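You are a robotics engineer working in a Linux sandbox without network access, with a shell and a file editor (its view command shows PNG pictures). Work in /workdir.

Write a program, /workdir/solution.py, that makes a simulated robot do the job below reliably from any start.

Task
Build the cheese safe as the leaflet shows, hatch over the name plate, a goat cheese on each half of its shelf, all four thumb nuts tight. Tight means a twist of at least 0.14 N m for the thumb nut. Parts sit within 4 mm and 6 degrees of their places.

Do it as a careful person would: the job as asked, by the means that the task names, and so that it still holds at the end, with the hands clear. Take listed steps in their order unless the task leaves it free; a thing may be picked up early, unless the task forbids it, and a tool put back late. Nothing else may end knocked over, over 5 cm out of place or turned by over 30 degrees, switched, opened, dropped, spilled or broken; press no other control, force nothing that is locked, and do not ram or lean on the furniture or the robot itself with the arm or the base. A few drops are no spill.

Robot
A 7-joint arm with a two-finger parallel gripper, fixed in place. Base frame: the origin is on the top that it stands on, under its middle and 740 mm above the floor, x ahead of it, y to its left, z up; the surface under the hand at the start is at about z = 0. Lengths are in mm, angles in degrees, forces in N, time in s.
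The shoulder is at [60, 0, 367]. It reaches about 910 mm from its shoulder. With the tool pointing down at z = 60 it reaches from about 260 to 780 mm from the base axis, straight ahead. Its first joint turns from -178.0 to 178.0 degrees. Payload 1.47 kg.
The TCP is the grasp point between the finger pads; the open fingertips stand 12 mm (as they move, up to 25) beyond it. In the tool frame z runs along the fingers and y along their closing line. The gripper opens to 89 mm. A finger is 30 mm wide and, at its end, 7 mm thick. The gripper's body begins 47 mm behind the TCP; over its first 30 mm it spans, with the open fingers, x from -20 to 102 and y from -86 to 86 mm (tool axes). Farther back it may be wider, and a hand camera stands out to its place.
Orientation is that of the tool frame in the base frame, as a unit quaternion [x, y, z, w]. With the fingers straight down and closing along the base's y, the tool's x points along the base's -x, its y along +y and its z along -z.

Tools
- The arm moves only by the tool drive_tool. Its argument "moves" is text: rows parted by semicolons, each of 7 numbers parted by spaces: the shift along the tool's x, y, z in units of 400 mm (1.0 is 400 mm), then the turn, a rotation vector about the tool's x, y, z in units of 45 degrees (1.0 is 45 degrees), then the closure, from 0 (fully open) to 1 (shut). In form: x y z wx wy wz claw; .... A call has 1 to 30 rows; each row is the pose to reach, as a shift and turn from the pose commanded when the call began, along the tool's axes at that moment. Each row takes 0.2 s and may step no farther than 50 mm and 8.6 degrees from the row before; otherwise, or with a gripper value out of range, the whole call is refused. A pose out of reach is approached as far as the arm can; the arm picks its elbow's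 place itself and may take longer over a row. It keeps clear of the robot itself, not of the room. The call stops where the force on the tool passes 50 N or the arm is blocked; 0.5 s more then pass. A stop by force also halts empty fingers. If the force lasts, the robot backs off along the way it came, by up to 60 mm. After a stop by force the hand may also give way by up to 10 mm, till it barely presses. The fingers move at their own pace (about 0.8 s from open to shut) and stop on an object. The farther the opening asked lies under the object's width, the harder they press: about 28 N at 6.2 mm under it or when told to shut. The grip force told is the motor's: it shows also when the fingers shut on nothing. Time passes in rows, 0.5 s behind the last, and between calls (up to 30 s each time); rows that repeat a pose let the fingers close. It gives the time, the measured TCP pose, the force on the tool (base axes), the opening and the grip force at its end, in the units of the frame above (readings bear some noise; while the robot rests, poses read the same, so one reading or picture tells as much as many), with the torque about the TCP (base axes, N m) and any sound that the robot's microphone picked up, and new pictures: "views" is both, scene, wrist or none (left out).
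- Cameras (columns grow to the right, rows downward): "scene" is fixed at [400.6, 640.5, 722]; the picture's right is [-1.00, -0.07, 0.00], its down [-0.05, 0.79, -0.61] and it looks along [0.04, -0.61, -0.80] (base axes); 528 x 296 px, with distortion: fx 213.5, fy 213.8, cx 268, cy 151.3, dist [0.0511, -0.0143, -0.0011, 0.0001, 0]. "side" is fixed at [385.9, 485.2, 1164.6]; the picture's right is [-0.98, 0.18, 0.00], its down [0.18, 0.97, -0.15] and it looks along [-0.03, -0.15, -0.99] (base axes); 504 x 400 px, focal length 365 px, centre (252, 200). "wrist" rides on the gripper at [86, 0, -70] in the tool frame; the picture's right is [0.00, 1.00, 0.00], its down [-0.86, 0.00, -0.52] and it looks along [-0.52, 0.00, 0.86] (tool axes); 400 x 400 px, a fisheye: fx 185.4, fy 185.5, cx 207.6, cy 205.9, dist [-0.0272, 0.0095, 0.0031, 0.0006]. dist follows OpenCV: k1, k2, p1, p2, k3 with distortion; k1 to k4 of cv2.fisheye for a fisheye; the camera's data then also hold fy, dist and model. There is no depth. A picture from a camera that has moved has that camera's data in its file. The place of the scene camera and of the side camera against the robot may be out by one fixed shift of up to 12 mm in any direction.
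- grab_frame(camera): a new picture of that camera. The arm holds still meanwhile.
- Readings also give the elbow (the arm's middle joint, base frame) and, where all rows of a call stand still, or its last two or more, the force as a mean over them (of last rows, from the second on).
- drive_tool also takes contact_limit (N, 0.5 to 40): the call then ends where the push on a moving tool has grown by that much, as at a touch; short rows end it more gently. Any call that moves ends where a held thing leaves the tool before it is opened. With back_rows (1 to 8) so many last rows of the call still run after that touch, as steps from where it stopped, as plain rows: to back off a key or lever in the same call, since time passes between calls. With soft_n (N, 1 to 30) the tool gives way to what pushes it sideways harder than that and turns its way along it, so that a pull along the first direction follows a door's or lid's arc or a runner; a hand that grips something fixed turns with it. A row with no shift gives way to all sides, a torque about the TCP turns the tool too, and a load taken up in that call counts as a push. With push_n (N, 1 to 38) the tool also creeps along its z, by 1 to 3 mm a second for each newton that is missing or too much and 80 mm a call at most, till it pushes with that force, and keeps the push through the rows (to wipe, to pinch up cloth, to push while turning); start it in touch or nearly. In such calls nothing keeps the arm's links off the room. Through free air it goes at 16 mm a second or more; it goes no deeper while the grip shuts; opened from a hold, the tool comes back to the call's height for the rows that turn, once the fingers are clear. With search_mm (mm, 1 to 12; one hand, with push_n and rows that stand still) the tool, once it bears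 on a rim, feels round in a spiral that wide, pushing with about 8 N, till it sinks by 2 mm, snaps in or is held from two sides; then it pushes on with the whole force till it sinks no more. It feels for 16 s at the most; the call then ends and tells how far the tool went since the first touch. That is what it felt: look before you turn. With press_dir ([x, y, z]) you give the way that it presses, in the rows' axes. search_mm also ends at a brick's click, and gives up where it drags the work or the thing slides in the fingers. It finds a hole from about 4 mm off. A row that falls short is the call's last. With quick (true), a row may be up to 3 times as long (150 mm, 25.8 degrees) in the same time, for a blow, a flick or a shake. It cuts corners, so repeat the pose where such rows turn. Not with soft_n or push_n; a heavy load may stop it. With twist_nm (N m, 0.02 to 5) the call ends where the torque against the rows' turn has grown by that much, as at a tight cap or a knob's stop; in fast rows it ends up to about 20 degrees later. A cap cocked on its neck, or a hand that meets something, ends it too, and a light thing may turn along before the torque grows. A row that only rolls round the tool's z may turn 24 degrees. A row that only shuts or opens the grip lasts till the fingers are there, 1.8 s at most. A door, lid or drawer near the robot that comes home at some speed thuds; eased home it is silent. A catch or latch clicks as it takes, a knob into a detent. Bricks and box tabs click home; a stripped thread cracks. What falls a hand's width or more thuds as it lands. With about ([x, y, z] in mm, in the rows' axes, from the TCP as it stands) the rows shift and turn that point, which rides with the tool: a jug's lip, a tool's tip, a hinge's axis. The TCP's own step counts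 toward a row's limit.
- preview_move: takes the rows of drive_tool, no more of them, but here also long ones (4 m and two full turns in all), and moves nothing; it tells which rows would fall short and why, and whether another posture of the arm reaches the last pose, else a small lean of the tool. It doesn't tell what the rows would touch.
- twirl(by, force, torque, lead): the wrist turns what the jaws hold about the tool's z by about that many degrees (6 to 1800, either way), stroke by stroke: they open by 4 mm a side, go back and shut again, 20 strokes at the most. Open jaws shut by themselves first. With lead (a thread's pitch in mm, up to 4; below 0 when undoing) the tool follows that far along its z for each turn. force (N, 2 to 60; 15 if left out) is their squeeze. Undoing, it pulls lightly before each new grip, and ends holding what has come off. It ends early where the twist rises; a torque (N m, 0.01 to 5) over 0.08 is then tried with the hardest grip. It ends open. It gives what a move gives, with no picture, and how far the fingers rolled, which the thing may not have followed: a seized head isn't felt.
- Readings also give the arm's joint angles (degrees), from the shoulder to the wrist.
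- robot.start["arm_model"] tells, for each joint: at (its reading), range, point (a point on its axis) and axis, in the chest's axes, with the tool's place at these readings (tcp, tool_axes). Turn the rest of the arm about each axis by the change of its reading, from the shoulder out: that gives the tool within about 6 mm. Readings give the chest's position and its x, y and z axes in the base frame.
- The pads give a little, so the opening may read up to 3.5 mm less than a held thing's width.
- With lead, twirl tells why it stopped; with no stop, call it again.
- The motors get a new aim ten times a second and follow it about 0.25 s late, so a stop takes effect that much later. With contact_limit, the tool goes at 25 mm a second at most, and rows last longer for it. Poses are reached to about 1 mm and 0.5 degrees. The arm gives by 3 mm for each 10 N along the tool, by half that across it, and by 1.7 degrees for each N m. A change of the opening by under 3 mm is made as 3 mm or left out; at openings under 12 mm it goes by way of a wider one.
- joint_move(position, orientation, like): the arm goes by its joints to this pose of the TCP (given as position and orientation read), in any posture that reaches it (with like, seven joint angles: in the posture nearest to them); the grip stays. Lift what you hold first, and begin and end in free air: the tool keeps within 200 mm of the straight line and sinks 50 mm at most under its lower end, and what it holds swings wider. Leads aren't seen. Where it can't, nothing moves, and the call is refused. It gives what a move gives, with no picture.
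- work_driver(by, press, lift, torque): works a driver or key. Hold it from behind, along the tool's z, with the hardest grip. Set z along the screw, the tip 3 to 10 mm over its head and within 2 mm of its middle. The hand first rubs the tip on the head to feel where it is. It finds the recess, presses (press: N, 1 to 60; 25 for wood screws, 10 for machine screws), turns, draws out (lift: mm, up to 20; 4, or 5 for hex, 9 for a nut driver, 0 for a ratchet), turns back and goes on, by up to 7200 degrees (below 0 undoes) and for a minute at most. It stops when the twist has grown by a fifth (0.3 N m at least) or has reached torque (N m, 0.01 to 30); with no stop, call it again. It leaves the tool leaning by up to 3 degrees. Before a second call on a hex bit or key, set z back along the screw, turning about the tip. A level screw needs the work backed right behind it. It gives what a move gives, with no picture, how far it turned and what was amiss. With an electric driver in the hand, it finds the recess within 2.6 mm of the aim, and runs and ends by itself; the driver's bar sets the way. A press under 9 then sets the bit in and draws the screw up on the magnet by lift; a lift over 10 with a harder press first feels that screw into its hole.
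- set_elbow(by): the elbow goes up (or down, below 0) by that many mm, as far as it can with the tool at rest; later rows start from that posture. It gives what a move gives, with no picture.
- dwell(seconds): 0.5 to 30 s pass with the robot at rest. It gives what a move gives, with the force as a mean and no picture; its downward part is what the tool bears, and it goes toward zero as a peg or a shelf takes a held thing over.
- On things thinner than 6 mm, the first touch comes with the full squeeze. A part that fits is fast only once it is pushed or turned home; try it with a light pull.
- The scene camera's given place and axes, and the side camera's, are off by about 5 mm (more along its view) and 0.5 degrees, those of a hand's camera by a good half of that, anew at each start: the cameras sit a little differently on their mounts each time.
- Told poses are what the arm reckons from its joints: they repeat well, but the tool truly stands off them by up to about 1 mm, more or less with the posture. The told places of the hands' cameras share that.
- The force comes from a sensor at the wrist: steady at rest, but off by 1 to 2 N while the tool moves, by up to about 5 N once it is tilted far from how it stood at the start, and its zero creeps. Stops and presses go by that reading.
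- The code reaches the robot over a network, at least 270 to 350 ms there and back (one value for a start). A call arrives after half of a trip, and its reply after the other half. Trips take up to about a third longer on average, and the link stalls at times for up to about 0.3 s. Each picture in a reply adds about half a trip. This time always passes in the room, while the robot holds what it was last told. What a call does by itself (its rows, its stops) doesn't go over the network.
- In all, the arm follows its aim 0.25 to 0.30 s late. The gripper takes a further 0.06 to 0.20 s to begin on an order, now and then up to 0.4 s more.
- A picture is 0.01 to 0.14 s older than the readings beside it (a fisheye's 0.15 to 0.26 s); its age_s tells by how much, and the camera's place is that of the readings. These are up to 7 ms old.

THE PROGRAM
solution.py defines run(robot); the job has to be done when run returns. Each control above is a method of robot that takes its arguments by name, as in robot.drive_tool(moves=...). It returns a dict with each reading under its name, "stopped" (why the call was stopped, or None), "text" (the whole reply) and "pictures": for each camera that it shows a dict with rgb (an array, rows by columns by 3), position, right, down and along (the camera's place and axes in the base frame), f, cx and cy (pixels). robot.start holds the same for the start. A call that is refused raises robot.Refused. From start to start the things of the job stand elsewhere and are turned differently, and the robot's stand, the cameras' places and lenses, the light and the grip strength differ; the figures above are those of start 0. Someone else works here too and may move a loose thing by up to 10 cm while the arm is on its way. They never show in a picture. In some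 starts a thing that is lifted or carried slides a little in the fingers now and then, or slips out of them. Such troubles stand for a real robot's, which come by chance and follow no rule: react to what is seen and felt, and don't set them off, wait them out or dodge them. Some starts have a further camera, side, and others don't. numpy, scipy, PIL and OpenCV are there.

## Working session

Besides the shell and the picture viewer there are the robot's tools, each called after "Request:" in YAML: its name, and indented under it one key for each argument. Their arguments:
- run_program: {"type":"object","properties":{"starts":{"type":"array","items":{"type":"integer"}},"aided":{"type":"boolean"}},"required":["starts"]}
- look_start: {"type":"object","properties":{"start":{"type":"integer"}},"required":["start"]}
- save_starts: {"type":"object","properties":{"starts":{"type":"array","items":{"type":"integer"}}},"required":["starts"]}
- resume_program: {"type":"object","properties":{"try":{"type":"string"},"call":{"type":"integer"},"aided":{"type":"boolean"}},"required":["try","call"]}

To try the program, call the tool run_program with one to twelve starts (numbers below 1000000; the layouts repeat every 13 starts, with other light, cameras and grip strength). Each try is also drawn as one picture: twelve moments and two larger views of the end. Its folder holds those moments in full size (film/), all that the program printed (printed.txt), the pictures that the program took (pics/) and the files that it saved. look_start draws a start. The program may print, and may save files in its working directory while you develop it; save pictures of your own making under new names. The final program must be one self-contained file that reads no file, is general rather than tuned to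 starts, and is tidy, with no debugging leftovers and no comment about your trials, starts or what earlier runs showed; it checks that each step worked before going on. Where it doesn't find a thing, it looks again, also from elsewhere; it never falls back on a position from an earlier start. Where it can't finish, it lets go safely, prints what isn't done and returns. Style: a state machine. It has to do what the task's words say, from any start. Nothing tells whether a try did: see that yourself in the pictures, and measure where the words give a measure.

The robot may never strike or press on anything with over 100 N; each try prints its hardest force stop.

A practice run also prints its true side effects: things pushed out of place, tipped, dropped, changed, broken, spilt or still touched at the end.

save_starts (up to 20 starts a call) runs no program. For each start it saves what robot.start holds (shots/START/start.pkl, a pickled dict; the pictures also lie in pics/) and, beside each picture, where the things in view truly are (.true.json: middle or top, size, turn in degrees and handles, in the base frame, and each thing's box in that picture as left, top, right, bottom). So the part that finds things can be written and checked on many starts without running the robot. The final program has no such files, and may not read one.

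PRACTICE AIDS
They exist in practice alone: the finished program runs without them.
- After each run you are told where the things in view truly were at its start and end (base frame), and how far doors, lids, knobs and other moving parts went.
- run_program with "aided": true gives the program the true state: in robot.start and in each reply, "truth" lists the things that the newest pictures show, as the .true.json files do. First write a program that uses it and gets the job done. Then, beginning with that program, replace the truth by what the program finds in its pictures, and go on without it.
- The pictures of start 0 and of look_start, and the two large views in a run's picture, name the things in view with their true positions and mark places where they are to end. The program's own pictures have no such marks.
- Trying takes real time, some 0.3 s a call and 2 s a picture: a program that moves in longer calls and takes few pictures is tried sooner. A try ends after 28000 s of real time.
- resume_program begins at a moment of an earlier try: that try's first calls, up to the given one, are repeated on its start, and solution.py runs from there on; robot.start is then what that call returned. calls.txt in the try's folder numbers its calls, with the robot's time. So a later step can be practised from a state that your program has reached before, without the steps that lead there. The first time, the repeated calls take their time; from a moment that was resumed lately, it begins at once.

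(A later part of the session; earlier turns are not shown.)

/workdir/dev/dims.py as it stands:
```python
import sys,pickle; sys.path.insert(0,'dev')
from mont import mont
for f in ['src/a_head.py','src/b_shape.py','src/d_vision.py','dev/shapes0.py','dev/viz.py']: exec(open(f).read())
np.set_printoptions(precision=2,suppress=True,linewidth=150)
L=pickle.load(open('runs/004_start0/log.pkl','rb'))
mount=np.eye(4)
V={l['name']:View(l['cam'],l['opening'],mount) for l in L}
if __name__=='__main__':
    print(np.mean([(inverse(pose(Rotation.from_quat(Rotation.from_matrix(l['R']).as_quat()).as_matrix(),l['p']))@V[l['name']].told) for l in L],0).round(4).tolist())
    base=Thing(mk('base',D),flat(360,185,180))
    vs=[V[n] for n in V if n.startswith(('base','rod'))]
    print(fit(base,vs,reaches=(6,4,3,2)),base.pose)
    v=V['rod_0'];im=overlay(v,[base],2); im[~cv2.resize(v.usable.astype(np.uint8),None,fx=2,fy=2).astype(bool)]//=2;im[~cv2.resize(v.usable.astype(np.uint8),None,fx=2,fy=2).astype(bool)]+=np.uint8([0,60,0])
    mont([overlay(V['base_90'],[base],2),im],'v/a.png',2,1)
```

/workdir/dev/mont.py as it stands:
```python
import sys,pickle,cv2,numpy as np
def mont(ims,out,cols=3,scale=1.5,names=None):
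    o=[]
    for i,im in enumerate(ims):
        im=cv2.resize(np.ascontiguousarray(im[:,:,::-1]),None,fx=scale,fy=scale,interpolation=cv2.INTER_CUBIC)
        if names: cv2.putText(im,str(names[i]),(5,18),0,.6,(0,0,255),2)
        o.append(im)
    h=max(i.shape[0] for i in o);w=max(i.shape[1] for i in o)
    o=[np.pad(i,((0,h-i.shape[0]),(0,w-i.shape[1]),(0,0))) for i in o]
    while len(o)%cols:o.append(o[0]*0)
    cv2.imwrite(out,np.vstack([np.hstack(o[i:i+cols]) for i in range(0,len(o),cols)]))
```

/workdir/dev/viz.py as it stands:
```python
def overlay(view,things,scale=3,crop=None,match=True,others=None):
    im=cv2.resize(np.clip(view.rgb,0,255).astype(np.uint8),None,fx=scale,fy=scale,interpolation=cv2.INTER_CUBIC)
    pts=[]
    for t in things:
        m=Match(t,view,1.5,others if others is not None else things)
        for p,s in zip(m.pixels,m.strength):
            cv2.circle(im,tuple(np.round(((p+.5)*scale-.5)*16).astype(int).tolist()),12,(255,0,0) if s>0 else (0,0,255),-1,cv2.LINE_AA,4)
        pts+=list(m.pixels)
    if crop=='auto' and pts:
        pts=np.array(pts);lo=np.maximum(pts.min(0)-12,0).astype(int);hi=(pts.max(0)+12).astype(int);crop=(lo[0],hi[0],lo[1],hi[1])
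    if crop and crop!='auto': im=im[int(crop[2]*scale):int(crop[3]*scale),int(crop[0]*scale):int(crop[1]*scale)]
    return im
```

```bash
cd /workdir && cat src/a_head.py src/b_shape.py
```

```text
"""Builds the cheese safe of the leaflet.

A state machine (class Builder) works through the leaflet's steps. Parts are found and measured by fitting edge
models to pictures of the wrist camera, moves are planned against those models, and joints are made by touch.
Lengths are in mm, angles in degrees, forces in N; a pose is a 4 x 4 matrix.
"""
import itertools
import math

import cv2
import numpy as np
from scipy import ndimage
from scipy.spatial.transform import Rotation

X, Y, Z = np.eye(3)


# ---------------------------------------------------------------- poses

def unit(v):
    v = np.asarray(v, float)
    return v / np.maximum(np.linalg.norm(v, axis=-1, keepdims=True), 1e-12)


def pose(rot=None, at=(0, 0, 0)):
    T = np.eye(4)
    if rot is not None:
        T[:3, :3] = rot
    T[:3, 3] = at
    return T


def shift(x=0.0, y=0.0, z=0.0):
    return pose(None, (x, y, z))


def turn(axis, degrees):
    return pose(Rotation.from_rotvec(np.asarray(axis, float) * math.radians(degrees)).as_matrix())


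def flat(x, y, yaw, z=0.0):
    return shift(x, y, z) @ turn(Z, yaw)


def inverse(T):
    return pose(T[:3, :3].T, -T[:3, :3].T @ T[:3, 3])


def apply(T, points):
    return np.asarray(points, float) @ T[:3, :3].T + T[:3, 3]


def twist(v):
    """The pose for a shift v[:3] and a rotation vector v[3:] in radians."""
    return pose(Rotation.from_rotvec(v[3:]).as_matrix(), v[:3])


def untwist(T):
    return np.r_[T[:3, 3], Rotation.from_matrix(T[:3, :3]).as_rotvec()]


def apart(A, B):
    """Distance and angle between two poses."""
    v = untwist(inverse(A) @ B)
    return np.linalg.norm(v[:3]), math.degrees(np.linalg.norm(v[3:]))


def blend(A, B, share):
    return A @ twist(untwist(inverse(A) @ B) * share)


def bearing(v):
    return math.degrees(math.atan2(v[1], v[0]))


def angle(a, b):
    return math.degrees(math.acos(np.clip(unit(a) @ unit(b), -1, 1)))


def wrap(degrees, period=360.0):
    return (degrees + period / 2) % period - period / 2


def levelled(T):
    """The pose turned about its origin, the short way, until its z axis points straight up."""
    axis = np.cross(T[:3, 2], Z)
    return pose(turn(unit(axis), angle(T[:3, 2], Z))[:3, :3] @ T[:3, :3], T[:3, 3])


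def downward(at, yaw, lean=0.0):
    """A tool pose with the fingers down, the camera on the side `yaw`, the fingertips swung to that side by `lean`."""
    return flat(at[0], at[1], yaw, at[2]) @ turn(X, 180) @ turn(Y, lean)


# ---------------------------------------------------------------- models of the things

class Shape:
    """Solids (boxes and cylinders along z) with points on the edges that a picture shows of them."""

    def __init__(self, name, step):
        self.name, self.step = name, step
        self.boxes = np.zeros((0, 2, 3))
        self.cylinders = np.zeros((0, 5))
        self.points, self.tangents = np.zeros((0, 3)), np.zeros((0, 3))
        self.limbs, self.spans, self.ids = np.zeros(0), np.zeros(0), np.zeros(0, int)

    def box(self, x0, x1, y0, y1, z0, z1):
        self.boxes = np.concatenate([self.boxes, np.sort([[[x0, y0, z0], [x1, y1, z1]]], axis=1)])

    def cylinder(self, x, y, radius, z0, z1):
        self.cylinders = np.vstack([self.cylinders, [x, y, radius, z0, z1]])

    def _add(self, points, tangents, span, limb=0.0):
        n = len(points)
        self.ids = np.r_[self.ids, np.full(n, self.ids.max(initial=-1) + 1)]
        self.points = np.vstack([self.points, points])
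        self.tangents = np.vstack([self.tangents, np.broadcast_to(tangents, (n, 3))])
        self.limbs, self.spans = np.r_[self.limbs, np.full(n, limb)], np.r_[self.spans, np.full(n, span)]

    def line(self, a, b, step=None, limb=0.0):
        a, b = np.array(a, float), np.array(b, float)
        length = np.linalg.norm(b - a)
        n = max(1, int(length / (step or self.step) + 0.37))
        self._add(a + np.outer((np.arange(n) + 0.5) / n, b - a), unit(b - a), length / n, limb)

    def loop(self, corners, z, step=None):
        for a, b in zip(corners, corners[1:] + corners[:1]):
            self.line((*a, z), (*b, z), step)

    def prism(self, corners, z0, z1, step=None):
        self.loop(corners, z0, step)
        self.loop(corners, z1, step)
        for corner in corners:
            self.line((*corner, z0), (*corner, z1), step)

    def ring(self, x, y, radius, z, n):
        a = np.arange(n) * 2 * np.pi / n
        self._add(np.c_[x + radius * np.cos(a), y + radius * np.sin(a), np.full(n, z)],
                  np.c_[-np.sin(a), np.cos(a), np.zeros(n)], 2 * np.pi * radius / n)

    def sides(self, x, y, radius, z0, z1, step=None):
        """The two outlines of a cylinder, which move with the point of view."""
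        for side in (1, -1):
            self.line((x, y, z0), (x, y, z1), step, side * radius)

    def edges(self, eye):
        """The edge points as seen from `eye`."""
        if not self.limbs.any():
            return self.points
        across = unit(np.cross(self.tangents, eye - self.points))
        return self.points + across * self.limbs[:, None]

    def hides(self, eye, points, slack=0.25):
        """Which of the points have a solid between them and `eye`."""
        ray = points - eye
        ray = np.where(np.abs(ray) < 1e-9, 1e-9, ray)
        end = (1 - 0.6 / np.linalg.norm(ray, axis=1))[:, None]
        hidden = np.zeros(len(points), bool)
        if len(self.boxes):
            t0 = (self.boxes[:, 0] + slack - eye) / ray[:, None]
            t1 = (self.boxes[:, 1] - slack - eye) / ray[:, None]
            enter, leave = np.minimum(t0, t1).max(2), np.maximum(t0, t1).min(2)
            hidden |= ((enter < leave) & (enter < end) & (leave > 0)).any(1)
        if len(self.cylinders):
            c = self.cylinders
            offset = eye[:2] - c[:, :2]
            a, b = (ray[:, :2] ** 2).sum(1)[:, None], ray[:, :2] @ offset.T
            gap = b * b - a * ((offset ** 2).sum(1) - (c[:, 2] - slack) ** 2)
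            root = np.sqrt(np.maximum(gap, 0))
            t0, t1 = (c[:, 3] + slack - eye[2]) / ray[:, 2:], (c[:, 4] - slack - eye[2]) / ray[:, 2:]
            enter = np.maximum((-b - root) / a, np.minimum(t0, t1))
            leave = np.minimum((-b + root) / a, np.maximum(t0, t1))
            hidden |= ((gap > 0) & (enter < leave) & (enter < end) & (leave > 0)).any(1)
        return hidden

    def distance(self, points):
        """Signed distance from the points to the solids."""
        best = np.full(points.shape[:-1], 1e4)
        beyond = [np.abs(points - (lo + hi) / 2) - (hi - lo) / 2 for lo, hi in self.boxes]
        beyond += [np.stack([np.hypot(points[..., 0] - x, points[..., 1] - y) - r,
                             np.abs(points[..., 2] - (z0 + z1) / 2) - (z1 - z0) / 2], -1)
                   for x, y, r, z0, z1 in self.cylinders]
        for d in beyond:
            best = np.minimum(best, np.linalg.norm(np.maximum(d, 0), axis=-1) + np.minimum(d.max(-1), 0))
        return best

    def bounds(self):
        c = self.cylinders
        lows = np.vstack([self.boxes[:, 0], np.c_[c[:, :2] - c[:, 2:3], c[:, 3]]])
        highs = np.vstack([self.boxes[:, 1], np.c_[c[:, :2] + c[:, 2:3], c[:, 4]]])
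        return lows.min(0), highs.max(0)


def rectangle(x0, x1, y0, y1):
    return [(x0, y0), (x1, y0), (x1, y1), (x0, y1)]
```

```bash
cd /workdir && cat src/d_vision.py dev/common.py dev/shapes0.py
```

```text
# ---------------------------------------------------------------- pictures

CAMERA = pose(np.array([[0, 1, 0], [-0.8566, 0, -0.516], [-0.516, 0, 0.8566]]).T, (86.4, 0, -70))


class View:
    """A picture of the wrist camera. `mount` is shared by all views: the camera's true pose against its told one."""

    def __init__(self, picture, opening, mount):
        self.told = pose(Rotation.from_matrix(np.array([picture[k] for k in ('right', 'down', 'along')]).T).as_matrix(),
                         picture['position'])
        self.focal = np.array([picture['f'], picture.get('fy', picture['f'])])
        self.centre = np.array([picture['cx'], picture['cy']])
        self.lens = np.array(picture['dist'], float)
        self.mount, self.opening = mount, opening
        self.tool = self.told @ inverse(CAMERA)
        rgb = picture['rgb'].astype(np.float32)
        h, w = rgb.shape[:2]
        white = np.median(rgb[int(0.87 * h):int(0.95 * h), int(0.4 * w):int(0.6 * w)].reshape(-1, 3), axis=0)
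        self.rgb = rgb * (white.mean() / np.maximum(white, 1)).astype(np.float32)
        self.usable = self._usable(h, w)
        grey = self.rgb.mean(2)
        grain = np.abs(grey - cv2.GaussianBlur(grey, (0, 0), 1.2))[self.usable]
        self.grain = max(0.5, 1.5 * float(np.median(grain)))

    @property
    def pose(self):
        return self.told @ self.mount

    @property
    def eye(self):
        return self.pose[:3, 3]

    def _usable(self, h, w):
        """Where the picture shows the room: inside the lens's circle and not the hand."""
        mask = np.zeros((h, w), np.uint8)
        cv2.circle(mask, (int(round(self.centre[0])), int(round(self.centre[1]))), int(1.09 * self.focal[0]), 1, -1)
        for solid in hand_outline(self.opening):
            hull = cv2.convexHull(self.project(apply(self.tool, solid)).astype(np.float32))
            cv2.fillConvexPoly(mask, np.round(hull * 8).astype(np.int32), 0, shift=3)
        return cv2.erode(mask, np.ones((5, 5), np.uint8), borderValue=0).astype(bool)

    def _stretch(self, theta):
        t = theta * theta
        return 1 + t * (self.lens[0] + t * (self.lens[1] + t * (self.lens[2] + t * self.lens[3])))

    def pixels(self, local):
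        """Pixels of points given in the camera's frame."""
        r = np.hypot(local[..., 0], local[..., 1]) + 1e-9
        theta = np.minimum(np.arctan2(r, local[..., 2]), 1.6)
        return local[..., :2] * (theta * self._stretch(theta) / r)[..., None] * self.focal + self.centre

    def project(self, points):
        return self.pixels(apply(inverse(self.pose), points))

    def rays(self, pixels):
        xy = (np.asarray(pixels, float) - self.centre) / self.focal
        r = np.linalg.norm(xy, axis=-1, keepdims=True) + 1e-9
        theta = r
        for _ in range(6):
            theta = r / self._stretch(theta)
        return np.concatenate([xy / r * np.sin(theta), np.cos(theta)], -1) @ self.pose[:3, :3].T

    def on_level(self, pixels, z):
        rays = self.rays(pixels)
        return self.eye + rays * ((z - self.eye[2]) / np.minimum(rays[..., 2:], -1e-3))

    def shows(self, pixels):
        h, w = self.usable.shape
        return self.usable[np.clip(np.round(pixels[..., 1]), 0, h - 1).astype(int),
                           np.clip(np.round(pixels[..., 0]), 0, w - 1).astype(int)]

    def sample(self, pixels, image=None):
        """Values of the picture (or of an image made from it) at the pixels."""
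        image = self.rgb if image is None else image
        grid = np.asarray(pixels, np.float32).reshape(-1, 2)
        n, width = len(grid), 1024
        grid = np.pad(grid, ((0, -n % width if n else width), (0, 0))).reshape(-1, width, 2)
        values = cv2.remap(image, grid, None, cv2.INTER_LINEAR, borderMode=cv2.BORDER_REPLICATE)
        return values.reshape((-1,) + image.shape[2:])[:n].reshape(pixels.shape[:-1] + image.shape[2:])

    def open_to(self, points, things):
        """Which points none of the things hides."""
        seen = np.ones(len(points), bool)
        for thing in things:
            back = inverse(thing.pose)
            eye, local = apply(back, self.eye), apply(back, points)
            ray = local - eye
            along = np.clip(((thing.shape.middle - eye) * ray).sum(1) / (ray * ray).sum(1), 0, 1)
            near = seen & (np.linalg.norm(eye + ray * along[:, None] - thing.shape.middle, axis=1) < thing.shape.radius)
            if near.any():
                seen[near] = ~thing.shape.hides(eye, local[near])
        return seen


def hand_outline(opening):
    """Convex solids, in the tool's frame, that cover what the wrist camera sees of the hand."""
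    half, tip = opening / 2, fingertip(opening)
    solids = [list(itertools.product((-20, 27), (-56, 56), (-120, -46)))]
    for side in (1, -1):
        solids.append([(x, side * (half + y), tip - z) for x in (-15, 15.5)
                       for y, z in ((0, 0), (6, 0), (9.5, 8), (15, 14), (15, 44), (0, 44))])
        solids.append([(x, side * y, z) for x in (-14, 14.5)
                       for y, z in ((half + 17, tip - 38), (half - 1, tip - 42), (half / 2 - 2, -50),
                                    (54 + 0.4 * opening, -38 - 0.25 * opening), (50, -75))])
    return [np.array(solid, float) for solid in solids]


def fingertip(opening):
    """How far the fingertips stand beyond the TCP at this opening."""
    return np.interp(opening, (0, 15, 30, 48, 70, 89), (25, 24.8, 23.8, 21.6, 17.3, 12))


class Thing:
    def __init__(self, shape, T):
        self.shape, self.pose = shape, T

    @property
    def middle(self):
        return apply(self.pose, self.shape.middle)


class Match:
    """The edges of a thing's model, each paired with the likeliest edge across it in one view."""

    def __init__(self, thing, view, reach, others=()):
        shape, T = thing.shape, thing.pose
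        eye = apply(inverse(T), view.eye)
        local = shape.edges(eye)
        world = apply(T, local)
        pixels = view.project(world)
        index = np.flatnonzero(view.shows(pixels))
        index = index[~shape.hides(eye, local[index])]
        index = index[view.open_to(world[index], [other for other in others if other is not thing])]
        along = view.project(world[index] + shape.tangents[index] @ T[:3, :3].T * 0.1) - pixels[index]
        span = np.linalg.norm(along, axis=1) * 10 * shape.spans[index]
        keep = span > 0.8
        index, along, span = index[keep], unit(along[keep]), span[keep]
        self.view, self.index, self.local, self.pixels = view, index, local[index], pixels[index]
        self.normal = along[:, ::-1] * (1, -1)
        self.count = len(index)
        if not self.count:
            self.offset = self.weight = self.strength = self.share = np.zeros(0)
            return
        steps = np.arange(-math.ceil(2 * reach) - 3, math.ceil(2 * reach) + 4) * 0.5
        spread = np.clip(span / 2, 0.6, 2.5)[:, None] * np.linspace(-1, 1, 5)
        strip = view.sample(self.pixels[:, None, None] + self.normal[:, None, None] * steps[:, None, None]
                            + along[:, None, None] * spread[:, None, :, None]).mean(2)
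        slope = np.linalg.norm(strip[:, 3:] - strip[:, :-3], axis=2) / 1.5
        level = (strip[:, 3:] + strip[:, :-3]).mean(2) / 2
        steps = steps[:-3] + 0.75
        before, middle, after, steps = slope[:, :-2], slope[:, 1:-1], slope[:, 2:], steps[1:-1]
        strength = middle / (0.7 * view.grain + 0.016 * level[:, 1:-1])
        peaks = (middle >= before) & (middle > after) & view.shows(self.pixels[:, None] + self.normal[:, None] * steps[:, None])
        merit = peaks * np.sqrt(np.minimum(strength, 12)) * (strength > 1) * np.exp(-0.5 * (steps / (0.6 * reach)) ** 2)
        best = np.arange(self.count), merit.argmax(1)
        bend = np.minimum(before[best] - 2 * middle[best] + after[best], -1e-6)
        self.offset = steps[best[1]] + np.clip(0.25 * (before[best] - after[best]) / bend, -0.25, 0.25)
        self.strength = np.where(merit[best] > 0, strength[best], 0)
        gap = self.pixels[None] - self.pixels[:, None]
        across = np.abs((gap * self.normal[:, None]).sum(2))
        crowded = ((np.abs((gap * along[:, None]).sum(2)) < np.maximum(span, 2)[None] * 0.6)
                   & (np.abs(along @ along.T) > 0.9) & (shape.ids[index][None] != shape.ids[index][:, None]))
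        doubt = (crowded * across * np.exp(-0.5 * (across / 1.6) ** 2)).max(1)
        self.share = np.minimum(span, 5) / 5
        self.weight = self.share * (self.strength > 0) / (0.2 ** 2 + (0.9 / np.maximum(self.strength, 1)) ** 2 + doubt ** 2)

    def agreement(self, tolerance=0.8):
        """Summed over the visible edges: how well a clear edge of the picture lies on each."""
        return float((self.share * np.clip(self.strength / 2 - 0.5, 0, 1) * np.exp(-0.5 * (self.offset / tolerance) ** 2)).sum())

    def rates(self, T):
        """Errors in pixels, and how they change with a twist of the thing and with one of the camera."""
        to_camera = inverse(self.view.pose) @ T
        point = apply(to_camera, self.local)
        pixels = self.view.pixels(point)
        rate = np.stack([((self.view.pixels(point + 0.01 * axis) - pixels) * self.normal).sum(1) * 100 for axis in np.eye(3)], 1)
        own = rate @ to_camera[:3, :3]
        error = self.offset - ((pixels - self.pixels) * self.normal).sum(1)
        return error, np.c_[own, np.cross(self.local, own)], -np.c_[rate, np.cross(point, rate)]


def stiffness(T, shifts, turns, axes=None):
    """Information matrix for a twist of the pose T, from its play along and about `axes` (the room's, if left out)."""
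    R = T[:3, :3] if axes is None else axes[:3, :3].T @ T[:3, :3]
    info = np.zeros((6, 6))
    info[:3, :3] = R.T @ np.diag(1 / np.square(shifts)) @ R
    info[3:, 3:] = R.T @ np.diag(1 / np.square(np.radians(turns))) @ R
    return info


ON_TABLE = ((30, 30, 0.4), (0.1, 0.1, 20))
FREE = ((30, 30, 30), (20, 20, 20))


def fit(thing, views, others=(), reaches=(4, 3, 2, 1.5), play=ON_TABLE, axes=None):
    """Moves the thing's pose onto its edges in the views. Returns the share of its visible edges that are borne out."""
    prior, info = thing.pose, stiffness(thing.pose, *play, axes)
    for reach in reaches:
        matches = [m for m in (Match(thing, view, reach, others) for view in views) if m.count]
        for scale in (0.6, 0.4, 0.3):
            A, b = info.copy(), -info @ untwist(inverse(prior) @ thing.pose)
            for match in matches:
                error, rate, _ = match.rates(thing.pose)
                weight = match.weight / (1 + (error / (scale * reach)) ** 2) ** 2
                A += rate.T @ (rate * weight[:, None])
                b += rate.T @ (weight * error)
            thing.pose = thing.pose @ twist(np.linalg.solve(A, b))
    return support(thing, views, others)


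def support(thing, views, others=(), tolerance=0.8):
    matches = [Match(thing, view, 1.5 * tolerance + 0.3, others) for view in views]
    return sum(m.agreement(tolerance) for m in matches) / (sum(m.share.sum() for m in matches) + 4)


import sys,pickle,glob,json,time; sys.path.insert(0,'/workdir/dev')
from mont import mont
import os
for f in sorted(glob.glob('/workdir/src/*.py'))+['/workdir/dev/viz.py']: exec(compile(open(f).read(),f,'exec'))
np.set_printoptions(precision=2,suppress=True,linewidth=160)
def survey(n):
    f=glob.glob(f'/workdir/runs/00[67]_start{n}/log.pkl')[0]; L=[l for l in pickle.load(open(f,'rb')) if l['name'][0]=='s']
    mount=np.eye(4); T={}
    for l in L:
        for t in l['truth']: T[(t['name'],tuple(t['centre']))]=t
    return [View(l['cam'],l['opening'],mount) for l in L],list(T.values())
D=dict(bx=114,by=86,bz=20,sock=16,sockz=14,rx=90,ry=62,rodr=2.5,tipr=3,tipz=170,rodz=184,
 ph=15,gw=4.5,gd=10,pz=145,bore=3.5,sink=5.5,sinkz=2,
 Rx=109,Ry=81,Rz=8,ear=80,notch=56,hole=4,hx=35,hy=6,hz=44,hz0=32,
 Sx=94,Sy=66,Sf=56,Sz=8,Snx=74,Sny=46,dx=5,dy=40,dy0=-40,dz=34,
 n1=8,n2=10,nz=12,nh=30,cr=25,ct=21,cz=30,cb=5,
 L=79,l=51,t=4,H=66,HH=174)
def done(s):
    lo,hi=s.bounds(); s.middle=(lo+hi)/2; s.radius=np.linalg.norm(hi-lo)/2; return s
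def mk(name,D):
    g=type('D',(),D)
    if name=='base':
        s=Shape('base',6); s.box(-g.bx,g.bx,-g.by,g.by,g.b0,g.sockz)
        s.box(-g.rx+g.sock,g.rx-g.sock,-g.by,g.by,g.b0,g.bz); s.box(-g.bx,g.bx,-g.ry+g.sock,g.ry-g.sock,g.b0,g.bz)
        s.prism(rectangle(-g.bx,g.bx,-g.by,g.by),g.b0,g.bz)
        for a in(1,-1):
            s.box(a*g.bx,a*(g.rx+g.sock),-g.by,g.by,g.b0,g.bz); s.box(-g.bx,g.bx,a*g.by,a*(g.ry+g.sock),g.b0,g.bz)
            for b in(1,-1):
                x,y=a*g.rx,b*g.ry
                s.loop(rectangle(x-g.sock,x+g.sock,y-g.sock,y+g.sock),g.bz)
                s.loop(rectangle(x-g.sock,x+g.sock,y-g.sock,y+g.sock),g.sockz)
                s.cylinder(x,y,g.rodr,g.sockz,g.rodz); s.sides(x,y,g.rodr,40,160,12); s.sides(x,y,g.tipr,172,182,3);s.ring(x,y,g.tipr,g.rodz,8)
    if name=='post':
        s=Shape('post',4);h,w,d=g.ph,g.gw,g.gd
        s.box(-h,d,-h,d,0,g.pz)
        for x0,x1,y0,y1 in((-h,h,-h,-w),(-h,-w,-h,h),(w,h,w,h)): s.box(x0,x1,y0,y1,0,g.pz)
        c=[(-h,-h),(h,-h),(h,-w),(d,-w),(d,w),(h,w),(h,h),(w,h),(w,d),(-w,d),(-w,h),(-h,h)]
        s.loop(c,0);s.loop(c,g.pz)
        for p in c:s.line((*p,0),(*p,g.pz),10)
        s.ring(0,0,g.sink,g.pz,12);s.ring(0,0,g.bore,g.pz-g.sinkz,12)
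    if name=='roof':
        s=Shape('roof',6); s.box(-g.Rx,g.Rx,-g.notch,g.Ry,0,g.Rz)
        for a in(1,-1):
            s.box(a*g.ear,a*g.Rx,-g.Ry,g.Ry,0,g.Rz)
            for b in(1,-1): s.ring(a*90,b*62,g.hole,g.Rz,10)
        s.prism([(-g.Rx,-g.Ry),(-g.ear,-g.Ry),(-g.ear,-g.notch),(g.ear,-g.notch),(g.ear,-g.Ry),(g.Rx,-g.Ry),(g.Rx,g.Ry),(-g.Rx,g.Ry)],0,g.Rz)
        s.box(-g.hx,g.hx,-g.hy,g.hy,g.hz0,g.hz); s.prism(rectangle(-g.hx,g.hx,-g.hy,g.hy),g.hz0,g.hz)
    if name=='shelf':
        s=Shape('shelf',6); s.box(-g.Sx,g.Sx,-g.Sny,g.Sny,0,g.Sz); s.box(-g.Snx,g.Snx,-g.Sf,g.Sy,0,g.Sz)
        s.prism([(-g.Snx,-g.Sf),(g.Snx,-g.Sf),(g.Snx,-g.Sny),(g.Sx,-g.Sny),(g.Sx,g.Sny),(g.Snx,g.Sny),(g.Snx,g.Sy),(-g.Snx,g.Sy),(-g.Snx,g.Sny),(-g.Sx,g.Sny),(-g.Sx,-g.Sny),(-g.Snx,-g.Sny)],0,g.Sz)
        s.box(-g.dx,g.dx,g.dy0,g.dy,0,g.dz); s.prism(rectangle(-g.dx,g.dx,g.dy0,g.dy),g.Sz,g.dz)
    if name=='nut':
        s=Shape('nut',3); s.cylinder(0,0,g.n1,0,g.nz+1); s.cylinder(0,0,g.n2,g.nz,g.nh)
        s.sides(0,0,g.n1,0,g.nz);s.sides(0,0,g.n2,g.nz,g.nh); s.ring(0,0,g.n1,0,16);s.ring(0,0,g.n2,g.nz,16);s.ring(0,0,g.n2,g.nh,16)
    if name in('long','short','hatch'):
        s=Shape(name,5);L=g.l if name=='short' else g.L;H=g.HH if name=='hatch' else g.H
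        s.box(-L,L,-g.t,g.t,0,H);s.loop(rectangle(-L,L,-g.t,g.t),H)
        for p in rectangle(-L,L,-g.t,g.t): s.line((*p,20),(*p,H))
    return done(s)
```

```bash
cd /workdir && cat dev/kin0.py dev/arm0.py dev/e3.py dev/viz.py dev/mont.py dev/t2.py
```

```text
class Kin:
    def __init__(s,start):
        m=start['arm_model']
        ax=np.array(start['chest axes'],float); o=np.array(start['chest position'],float)
        s.at=np.radians(m['at']); s.lim=np.array(m['range'],float)
        s.pt=np.array(m['point'])@ax+o; s.ax=np.array([unit(a) for a in np.array(m['axis'])@ax])
        s.tcp=np.array(m['tcp'])@ax+o; s.R0=Rot.from_matrix((np.array(m['tool_axes'])@ax).T).as_matrix()
        s.K=np.array([[[0,-a[2],a[1]],[a[2],0,-a[0]],[-a[1],a[0],0]] for a in s.ax]); s.K2=s.K@s.K
    def fk(s,q):
        q=np.atleast_2d(q); d=np.radians(q)-s.at; n=len(q)
        R=np.tile(np.eye(3),(n,1,1)); t=np.zeros((n,3)); pts=[]; axs=[]
        for i in range(7):
            pts.append(R@s.pt[i]+t); axs.append(R@s.ax[i])
            E=np.eye(3)+np.sin(d[:,i,None,None])*s.K[i]+(1-np.cos(d[:,i,None,None]))*s.K2[i]
            R=R@E; t=pts[-1]-R@s.pt[i]
        return R@s.tcp+t,R@s.R0,np.stack(pts,1),np.stack(axs,1)
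    def ik(s,p,R,seeds,it=60,pull=0.15):
        q=np.array(np.atleast_2d(seeds),float)
        for k in range(it):
            P,Q,pts,axs=s.fk(q)
            e=np.concatenate([(p-P)/300,Rot.from_matrix(R@Q.transpose(0,2,1)).as_rotvec()],1)
            J=np.concatenate([np.cross(axs,P[:,None]-pts)/300,axs],2).transpose(0,2,1)
            Ji=J.transpose(0,2,1)@np.linalg.inv(J@J.transpose(0,2,1)+1e-4*np.eye(6))
            dq=(Ji@e[...,None])[...,0]
            if k<it-8:
                g=np.zeros_like(q); g[:,2]=-np.radians(q[:,2]); 
                g+=6*np.radians(np.clip(s.lim[:,0]+15-q,0,None)-np.clip(q-s.lim[:,1]+15,0,None))
                dq+=pull*(g-(Ji@(J@g[...,None]))[...,0])
            dq*=np.minimum(1,0.35/np.abs(dq).max(1,keepdims=True).clip(1e-9))
            q=np.clip(q+np.degrees(dq),s.lim[:,0]+3,s.lim[:,1]-3)
        P,Q,_,_=s.fk(q)
        ok=(np.linalg.norm(P-p,axis=1)<0.5)&(Rot.from_matrix(R@Q.transpose(0,2,1)).magnitude()<0.005)
        return q,ok
    def best(s,p,R,near=None):
        az=np.degrees(np.arctan2(p[1],p[0]-60))
        seeds=[[az,0,0,110,j5,70,j7] for j5 in (0,-80,80) for j7 in (-130,-45,45,130)]
        q,ok=s.ik(np.asarray(p,float),R,seeds)
        if not ok.any(): return None
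        q=q[ok]; c=np.abs(q[:,2])+0.3*np.abs(q[:,4])+(0 if near is None else 0.1*np.abs(q-near).sum(1))
        return q[c.argmin()]
class Arm:
    def __init__(s,robot):
        s.r=robot; s.take(robot.start); s.cp=s.p.copy(); s.cR=s.R.copy(); s.grip=0.; s.n=0; s.log=[]
    def take(s,d):
        s.last=d
        if 'position' in d:
            s.p=np.array(d['position'],float); s.R=Rot.from_quat(d['orientation']).as_matrix()
        return d
    def go(s,p=None,R=None,grip=None,step=40,ang=8,hold=0,**kw):
        p=s.cp if p is None else np.asarray(p,float); R=s.cR if R is None else R
        if grip is not None: s.grip=grip
        p0,R0=s.cp.copy(),s.cR.copy()
        w=Rot.from_matrix(R0.T@R).as_rotvec()
        n=max(1,math.ceil(np.linalg.norm(p-p0)/step),math.ceil(np.degrees(np.linalg.norm(w))/ang))
        poses=[(p0+(p-p0)*i/n,R0@Rot.from_rotvec(w*i/n).as_matrix()) for i in range(1,n+1)]
        poses+=[poses[-1]]*hold
        while poses:
            part,poses=poses[:20],poses[20:]
            rows=['%.6f %.6f %.6f %.6f %.6f %.6f %.4f'%(*(s.cR.T@(q-s.cp)/400),*(np.degrees(Rot.from_matrix(s.cR.T@Q).as_rotvec())/45),s.grip) for q,Q in part]
            d=s.take(s.r.drive_tool(moves='; '.join(rows),**kw))
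            s.cp,s.cR=part[-1]
            err=np.linalg.norm(s.p-s.cp); ea=np.degrees(Rot.from_matrix(s.R.T@s.cR).magnitude())
            VERB and print("go",np.round(s.cp,1),'got',s.p,'err %.2f %.2f'%(err,ea),d['joint angles'],d['force'],d['opening'],d['stopped'],'t',d['clock'])
            if d['stopped'] or err>4 or ea>2:
                print(d['text']); s.cp,s.cR=s.p.copy(),s.R.copy(); break
        return d
    def jm(s,p,R,like=None):
        kw={} if like is None else dict(like=list(like))
        try:
            d=s.take(s.r.joint_move(position=[float(v) for v in p],orientation=[float(v) for v in Rot.from_matrix(R).as_quat()],**kw))
        except s.r.Refused as e:
            print('refused',e); return None
        VERB and print("jm",np.round(p,1),'got',s.p,d['joint angles'],d['stopped'],'t',d['clock'])
        s.cp,s.cR=np.array(p,float),R
        return d
    def snap(s,name,cam='wrist'):
        d=s.r.grab_frame(camera=cam)
        c=d['pictures'][cam]
        s.log.append(dict(name=name,cam=c,p=s.p,R=s.R,truth=d.get('truth'),opening=s.last['opening'],q=s.last['joint angles']))
        pickle.dump(s.log,open('log.pkl','wb'))
        pass
        s.n+=1
        return c
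CAM=np.array([86.,0,-70])
def jgo(a,k,p,R):
    q=k.best(p,R,np.array(a.last['joint angles']))
    if q is None: print('no ik',p); return None
    VERB and print("want",np.round(q))
    return a.jm(p,R,[float(v) for v in q])
VERB=False
def run(robot):
    a=Arm(robot);k=Kin(robot.start)
    a.go([a.p[0],a.p[1],400])
    i=0
    for r,tilt,azs in [(360,0,[-80,-50,-20,10,40,70,100]),(620,25,[90,60,35,10,-15,-40,-65])]:
        for az in azs:
            p=np.array([60,0,345.])+rz(az)@[r,0,0]; R=down(az)@rv([0,tilt,0])
            if i==0: p[2]=380
            jgo(a,k,p,R)
            a.snap(f's{i}')
            if i in (2,5,10): a.snap(f'c{i}','scene' if i!=5 else 'side')
            i+=1
def overlay(view,things,scale=3,crop=None,match=True,others=None):
    im=cv2.resize(np.clip(view.rgb,0,255).astype(np.uint8),None,fx=scale,fy=scale,interpolation=cv2.INTER_CUBIC)
    pts=[]
    for t in things:
        m=Match(t,view,1.5,others if others is not None else things)
        for p,s in zip(m.pixels,m.strength):
            cv2.circle(im,tuple(np.round(((p+.5)*scale-.5)*16).astype(int).tolist()),12,(255,0,0) if s>0 else (0,0,255),-1,cv2.LINE_AA,4)
        pts+=list(m.pixels)
    if crop=='auto' and pts:
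        pts=np.array(pts);lo=np.maximum(pts.min(0)-12,0).astype(int);hi=(pts.max(0)+12).astype(int);crop=(lo[0],hi[0],lo[1],hi[1])
    if crop and crop!='auto': im=im[int(crop[2]*scale):int(crop[3]*scale),int(crop[0]*scale):int(crop[1]*scale)]
    return im
import sys,pickle,cv2,numpy as np
def mont(ims,out,cols=3,scale=1.5,names=None):
    o=[]
    for i,im in enumerate(ims):
        im=cv2.resize(np.ascontiguousarray(im[:,:,::-1]),None,fx=scale,fy=scale,interpolation=cv2.INTER_CUBIC)
        if names: cv2.putText(im,str(names[i]),(5,18),0,.6,(0,0,255),2)
        o.append(im)
    h=max(i.shape[0] for i in o);w=max(i.shape[1] for i in o)
    o=[np.pad(i,((0,h-i.shape[0]),(0,w-i.shape[1]),(0,0))) for i in o]
    while len(o)%cols:o.append(o[0]*0)
    cv2.imwrite(out,np.vstack([np.hstack(o[i:i+cols]) for i in range(0,len(o),cols)]))
exec(open('/workdir/dev/common.py').read())
out=[]
for n in (6,7):
  V,T=survey(n)
  U,W=np.meshgrid(np.arange(0,920,1.5),np.arange(520,-340,-1.5))
  for z in (0,30,145):
    P=np.stack([U,W,U*0+z],-1);A=[];Wt=[]
    for v in V:
        px=v.project(P);d=np.linalg.norm(P-v.eye,axis=-1);w=cv2.erode(v.shows(px).astype(np.uint8),np.ones((5,5)))*((v.eye[2]-z)/d)**4
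        A.append(v.sample(px));Wt.append(w)
    A=np.array(A);Wt=np.array(Wt);S=Wt.sum(0)+1e-6
    if z==0: out.append(((A*Wt[...,None]).sum(0)/S[...,None]).astype(np.uint8));continue
    E=np.zeros((8,)+U.shape)
    for a,w in zip(A,Wt):
        g=np.log(cv2.GaussianBlur(a,(0,0),.8).mean(2)+20);gx=cv2.Sobel(g,-1,1,0)/8;gy=cv2.Sobel(g,-1,0,1)/8
        for k in range(8):
            e=gx*np.cos(k*np.pi/8)+gy*np.sin(k*np.pi/8);E[k]+=w*np.tanh(e/.03)
    out.append(np.repeat((np.abs(E/S).max(0)*255).astype(np.uint8)[...,None],3,2))
mont(out,'v/a.png',3,1)
```

View /workdir/start0/pics/000_scene.png

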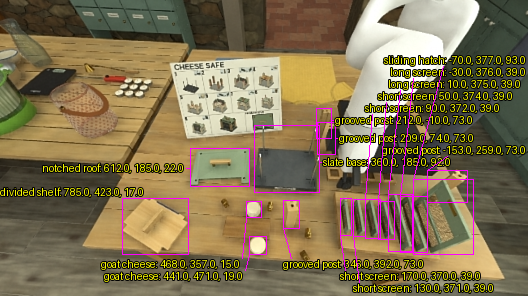

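View /workdir/v/a.png

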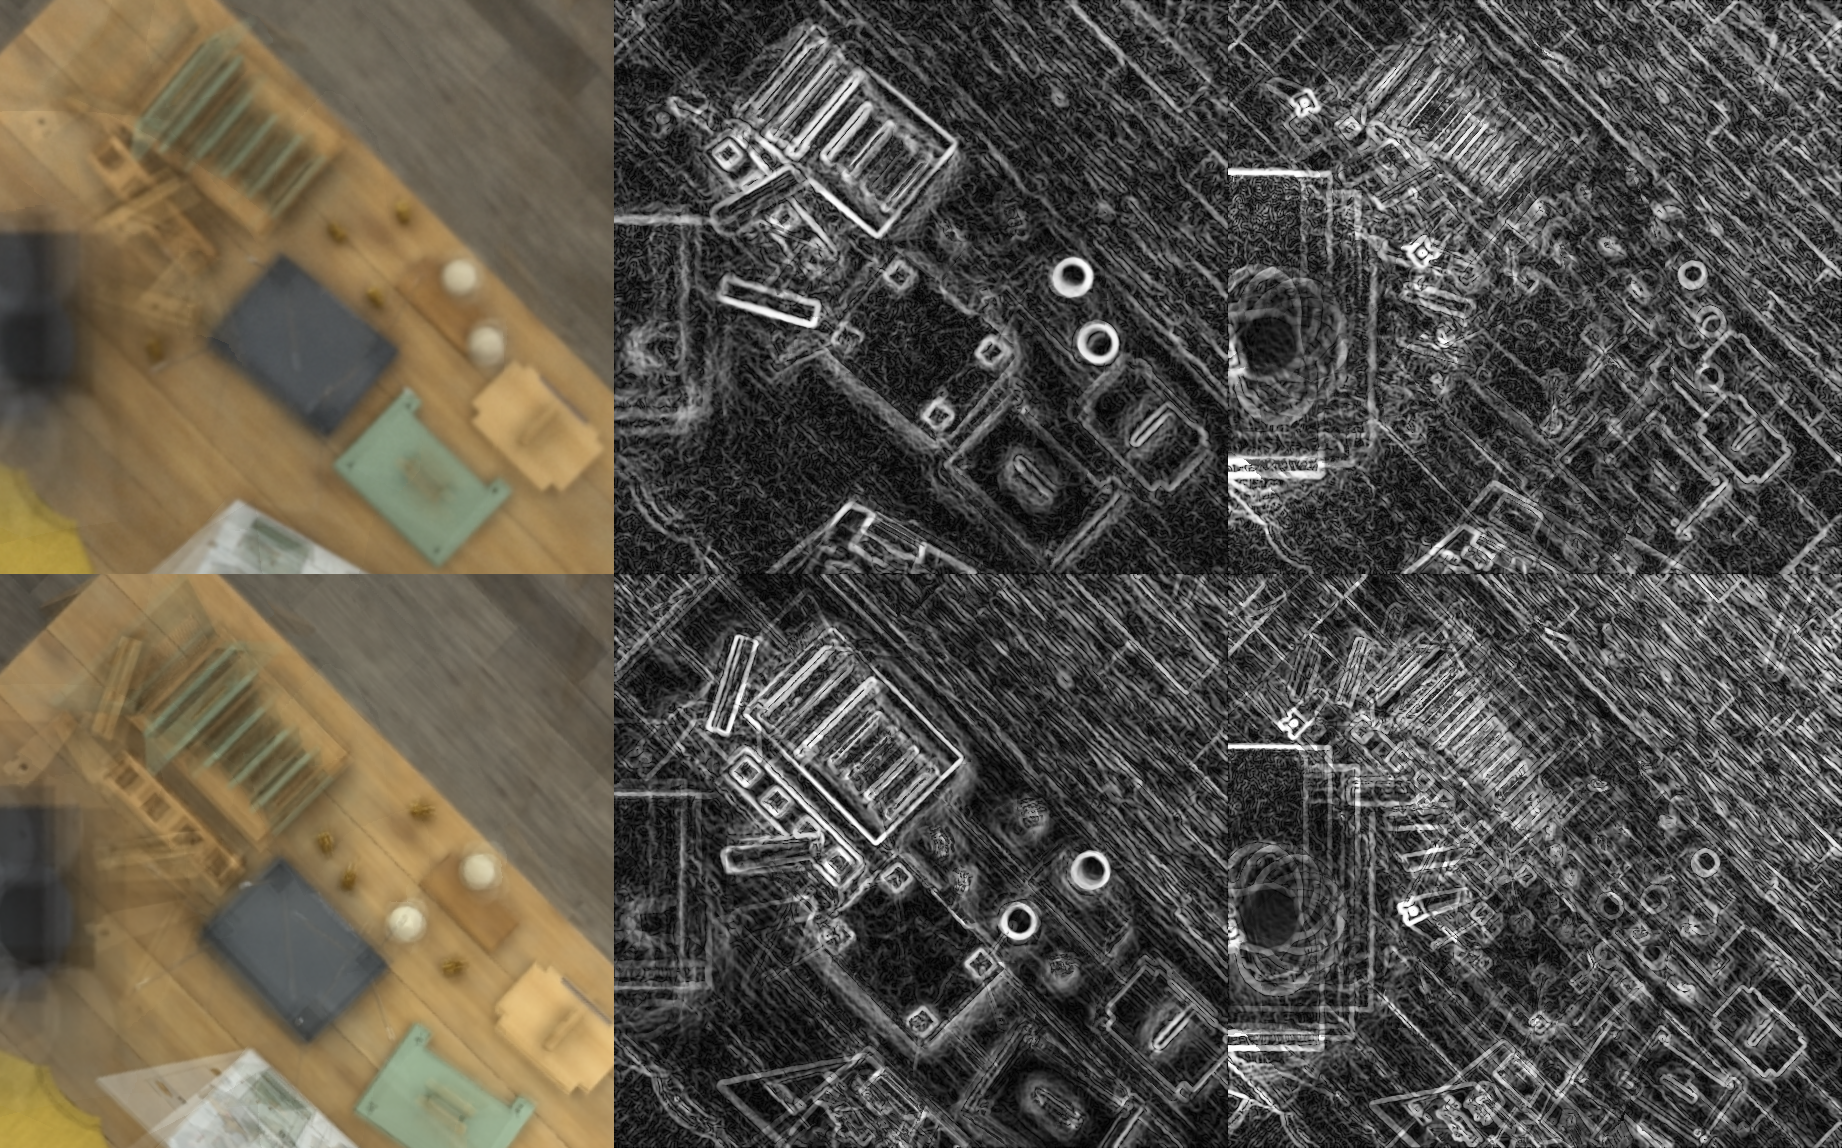

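```bash
cd /workdir && cat > dev/tr.py <<'E'
import json,glob,sys
for n in sys.argv[1:]:
    T={}
    for f in glob.glob(f'/workdir/shots/{n}/pics/*.true.json'):
        d=json.load(open(f))
        L=d if isinstance(d,list) else d.get('things',d)
        for t in L: T[(t['name'],tuple(t['centre']))]=t
    print('start',n)
    for k,t in sorted(T.items()): print('  ',{a:b for a,b in t.items() if a not in('box',)})
E
python dev/tr.py 2; ls v; cat dev/dims2.py
```

```text
start 2
   {'name': 'divided shelf', 'centre': [797.0, -116.0, 17.0], 'size': [188.0, 122.0, 34.0], 'yaw': 134.0, 'tilt': 0, 'foot_top_z': [0.0, 34.0]}
   {'name': 'goat cheese', 'centre': [665.0, -50.0, 15.0], 'size': [50.0, 50.0, 30.0], 'yaw': 51.0, 'tilt': 0, 'foot_top_z': [0.0, 30.0]}
   {'name': 'goat cheese', 'centre': [737.0, 50.0, 21.0], 'size': [50.0, 50.0, 30.0], 'yaw': -15.0, 'tilt': 20, 'foot_top_z': [-4.0, 47.0]}
   {'name': 'grooved post', 'centre': [246.0, 483.0, 73.0], 'size': [30.0, 30.0, 145.0], 'yaw': 3.0, 'tilt': 0, 'foot_top_z': [0.0, 145.0]}
   {'name': 'grooved post', 'centre': [508.0, 308.0, 73.0], 'size': [30.0, 30.0, 145.0], 'yaw': -36.0, 'tilt': 0, 'foot_top_z': [0.0, 145.0]}
   {'name': 'grooved post', 'centre': [523.0, 100.0, 73.0], 'size': [30.0, 30.0, 145.0], 'yaw': -20.0, 'tilt': 0, 'foot_top_z': [0.0, 145.0]}
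   {'name': 'grooved post', 'centre': [529.0, 237.0, 73.0], 'size': [30.0, 30.0, 145.0], 'yaw': 19.0, 'tilt': 0, 'foot_top_z': [0.0, 145.0]}
   {'name': 'long screen', 'centre': [269.0, 368.0, 39.0], 'size': [158.0, 8.0, 66.0], 'yaw': -135.0, 'tilt': 0, 'foot_top_z': [6.0, 72.0]}
   {'name': 'long screen', 'centre': [297.0, 339.0, 39.0], 'size': [158.0, 8.0, 66.0], 'yaw': -135.0, 'tilt': 0, 'foot_top_z': [6.0, 72.0]}
   {'name': 'notched roof', 'centre': [613.0, -244.0, 22.0], 'size': [218.0, 162.0, 44.0], 'yaw': 161.0, 'tilt': 0, 'foot_top_z': [0.0, 44.0]}
   {'name': 'short screen', 'centre': [325.0, 311.0, 39.0], 'size': [102.0, 8.0, 66.0], 'yaw': -135.0, 'tilt': 0, 'foot_top_z': [6.0, 72.0]}
   {'name': 'short screen', 'centre': [353.0, 283.0, 39.0], 'size': [102.0, 8.0, 66.0], 'yaw': -135.0, 'tilt': 0, 'foot_top_z': [6.0, 72.0]}
   {'name': 'short screen', 'centre': [382.0, 255.0, 39.0], 'size': [102.0, 8.0, 66.0], 'yaw': -135.0, 'tilt': 0, 'foot_top_z': [6.0, 72.0]}
   {'name': 'short screen', 'centre': [410.0, 226.0, 39.0], 'size': [102.0, 8.0, 66.0], 'yaw': -135.0, 'tilt': 0, 'foot_top_z': [6.0, 72.0]}
   {'name': 'slate base', 'centre': [428.0, -19.0, 92.0], 'size': [228.0, 172.0, 184.0], 'yaw': 135.0, 'tilt': 0, 'foot_top_z': [0.0, 184.0]}
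   {'name': 'sliding hatch', 'centre': [240.0, 396.0, 93.0], 'size': [158.0, 10.0, 174.0], 'yaw': -135.0, 'tilt': 0, 'foot_top_z': [6.0, 180.0]}
a.png
b.png
leafA.png
leafB.png
s0_scene.png
s0_side.png
s0_wrist.png
scene_0.png
scene_1.png
scene_2.png
scene_3.png
scene_4.png
side_0.png
side_1.png
side_2.png
side_3.png
side_4.png
exec(open('dev/dims.py').read().split("if __name__")[0])
import glob,copy
for f in sorted(glob.glob('runs/00[67]_start*/log.pkl'))[:5]:
    LL=[l for l in pickle.load(open(f,'rb')) if l['name'][0]=='s']
    print(untwist(inverse(CAMERA)@np.mean([(inverse(pose(l['R'],l['p']))@View(l['cam'],88,mount).told) for l in LL],0))*[1,1,1,57.3,57.3,57.3])
def bundle(things,vsets,mount,D,keys,reaches=(4,3,2,2,1.5,1.5),plays=None):
    D0=dict(D);priors=[t.pose for t in things]
    for reach in reaches:
        n=6+6*len(things)+len(keys);A=np.zeros((n,n));b=np.zeros(n)
        A[:6,:6]=np.diag(1/np.r_[[3.]*3,np.radians([.4]*3)]**2); b[:6]=-A[:6,:6]@untwist(mount)
        o=6+6*len(things)
        for j,k in enumerate(keys): A[o+j,o+j]=1/4;b[o+j]=(D0[k]-D[k])/4
        E=[]
        for i,t in enumerate(things):
            t.shape=mk(t.shape.name,D)
            sl=slice(6+6*i,12+6*i);info=stiffness(t.pose,*(plays[i] if plays else ON_TABLE));A[sl,sl]+=info;b[sl]-=info@untwist(inverse(priors[i])@t.pose)
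            alt={}
            for k in keys:
                for e in (1e-3,-1e-3):
                    s2=mk(t.shape.name,{**D,k:D[k]+e})
                    if len(s2.points)==len(t.shape.points): alt[k]=(s2,e);break
            for v in vsets[i]:
                m=Match(t,v,reach,things)
                if not m.count: continue
                err,rt,rc=m.rates(t.pose);J=np.zeros((m.count,n));J[:,:6]=rc;J[:,sl]=rt
                eye=apply(inverse(t.pose),v.eye)
                for j,k in enumerate(keys):
                    if k in alt: J[:,o+j]=(((alt[k][0].edges(eye)[m.index]-m.local)/alt[k][1])*rt[:,:3]).sum(1)
                w=m.weight/(1+(err/(.45*reach))**2)**2
                A+=J.T@(J*w[:,None]);b+=J.T@(w*err);E+=list(err[m.weight>3])
        x=np.linalg.solve(A,b);mount[:]=mount@twist(x[:6])
        for i,t in enumerate(things): t.pose=t.pose@twist(x[6+6*i:12+6*i])
        for j,k in enumerate(keys): D[k]+=x[o+j]
    sd=np.sqrt(np.diag(np.linalg.inv(A)))
    print('mad',np.median(np.abs(E)),'mount',untwist(mount)*[1,1,1,57.3,57.3,57.3],sd[:6]*[1,1,1,57.3,57.3,57.3])
    print(' '.join('%s=%.2f(%.2f)'%(k,D[k],sd[o+j]) for j,k in enumerate(keys)))
    for t in things: t.shape=mk(t.shape.name,D);print(t.shape.name,t.pose[:3,3],'%.2f'%bearing(t.pose[:3,0]),'%.2f'%angle(t.pose[:3,2],Z))
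if __name__=='__main__':
    S=lambda *p:[V[n] for n in V if n.startswith(p)]
    D.update(gw=4.7)
    base=Thing(mk('base',D),flat(360,185,180));post=Thing(mk('post',D),flat(346,392,-169));roof=Thing(mk('roof',D),flat(612,185,-174));shelf=Thing(mk('shelf',D),flat(785,423,-23))
    for t,vs in((base,S('base')),(post,S('post_top')),(roof,S('roof')),(shelf,S('shelf'))): print(fit(t,vs,reaches=(8,6,4,3)))
    tight=((30,30,.05),(.02,.02,20))
    bundle([base],[S('base','rod','post')],mount,D,['bz'],plays=[tight])
    bundle([base,post,roof],[S('base','rod','post','roof'),S('post_top_101','post_over_101','post_top_-79','post_over_-79'),S('roof','rod')],mount,D,
       'bx by bz sock sockz rx ry rodr tipr ph gw gd pz bore sink sinkz Rx Ry Rz ear notch hole hx hy hz hz0'.split(),reaches=(5,4,3,3,2,2,1.5,1.5),plays=[tight]*3)
    mont([overlay(V['post_top_101'],[post],5,'auto'),overlay(V['roof_90'],[roof],3,'auto'),overlay(V['shelf'],[shelf],3,'auto'),overlay(V['rod_90'],[base],6,(185,245,140,260))],'v/a.png',2,1)
    pickle.dump((mount,D),open('dev/cal004.pkl','wb'))
```

```bash
cd /workdir && python - <<'E'
import pickle,numpy as np
s=pickle.load(open('shots/2/start.pkl','rb'))
print(s.keys())
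for k,v in s['arm_model'].items(): print(k,np.round(v,2).tolist() if not isinstance(v,str) else v)
print(s['text'][:1500])
m,D=pickle.load(open('dev/cal004b.pkl','rb'))
print({k:round(float(v),2) for k,v in D.items()})
E
cat dev/lib0.py | head -30
```

```text
dict_keys(['stopped', 'text', 'clock', 'position', 'orientation', 'force', 'wrist_torque', 'opening', 'finger_force', 'joint angles', 'elbow', 'chest position', 'chest axes', 'pictures', 'arm_model'])
at [72.57, -26.44, -64.23, 132.46, -26.93, 62.48, -156.03]
range [[-175.0, 175.0], [-116.0, 118.0], [-175.0, 175.0], [-3.0, 181.0], [-175.0, 175.0], [-95.0, 178.0], [-175.0, 175.0]]
point [[60.0, 0.0, 0.0], [60.0, 0.0, 0.0], [20.9, -124.5, 262.4], [72.1, -119.1, 272.5], [393.0, -14.2, 175.8], [393.0, -14.2, 175.8], [462.4, 16.8, 78.8]]
axis [[0.0, 0.0, 1.0], [-0.95, 0.3, 0.0], [-0.13, -0.42, 0.9], [-0.17, 0.9, 0.4], [0.81, 0.36, -0.46], [-0.41, 0.91, -0.0], [0.0, -0.0, -1.0]]
import math, pickle, time
import numpy as np, cv2
from scipy.spatial.transform import Rotation as Rot

def unit(v):
    v=np.asarray(v,float); return v/np.linalg.norm(v)
def rz(d):
    return Rot.from_euler('z',d,degrees=True).as_matrix()
def rv(v):
    return Rot.from_rotvec(np.radians(np.asarray(v,float))).as_matrix()
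def down(yaw):
    """fingers down, tool x (camera side) pointing to azimuth yaw"""
    return rz(yaw)@np.diag([1.,-1,-1])
def project(c,P):
    P=np.asarray(P,float)-c['position']
    x,y,z=P@c['right'],P@c['down'],P@c['along']
    m=c.get('model')
    if m=='fisheye':
        r=np.hypot(x,y)+1e-12; t=np.arctan2(r,z); k=c['dist']; t2=t*t
        s=t*(1+t2*(k[0]+t2*(k[1]+t2*(k[2]+t2*k[3]))))/r
        u,v=x*s,y*s
    else:
        u,v=x/z,y/z
        if m=='radial':
            k=c['dist']; r2=u*u+v*v; s=1+r2*(k[0]+r2*(k[1]+r2*k[4]))
            u,v=u*s+2*k[2]*u*v+k[3]*(r2+2*u*u), v*s+k[2]*(r2+2*v*v)+2*k[3]*u*v
    return np.stack([c['f']*u+c['cx'],c.get('fy',c['f'])*v+c['cy']],-1)
def rays(c,uv):
    uv=np.asarray(uv,float)
    u=(uv[...,0]-c['cx'])/c['f']; v=(uv[...,1]-c['cy'])/c.get('fy',c['f'])Traceback (most recent call last):
  File "<stdin>", line 4, in <module>
    return _wrapfunc(a, 'round', decimals=decimals, out=out)
    return _wrapit(obj, method, *args, **kwds)
    result = getattr(arr, method)(*args, **kwds)
numpy._core._exceptions._UFuncOutputCastingError: Cannot cast ufunc 'multiply' output from dtype('float64') to dtype('bool') with casting rule 'same_kind'
```

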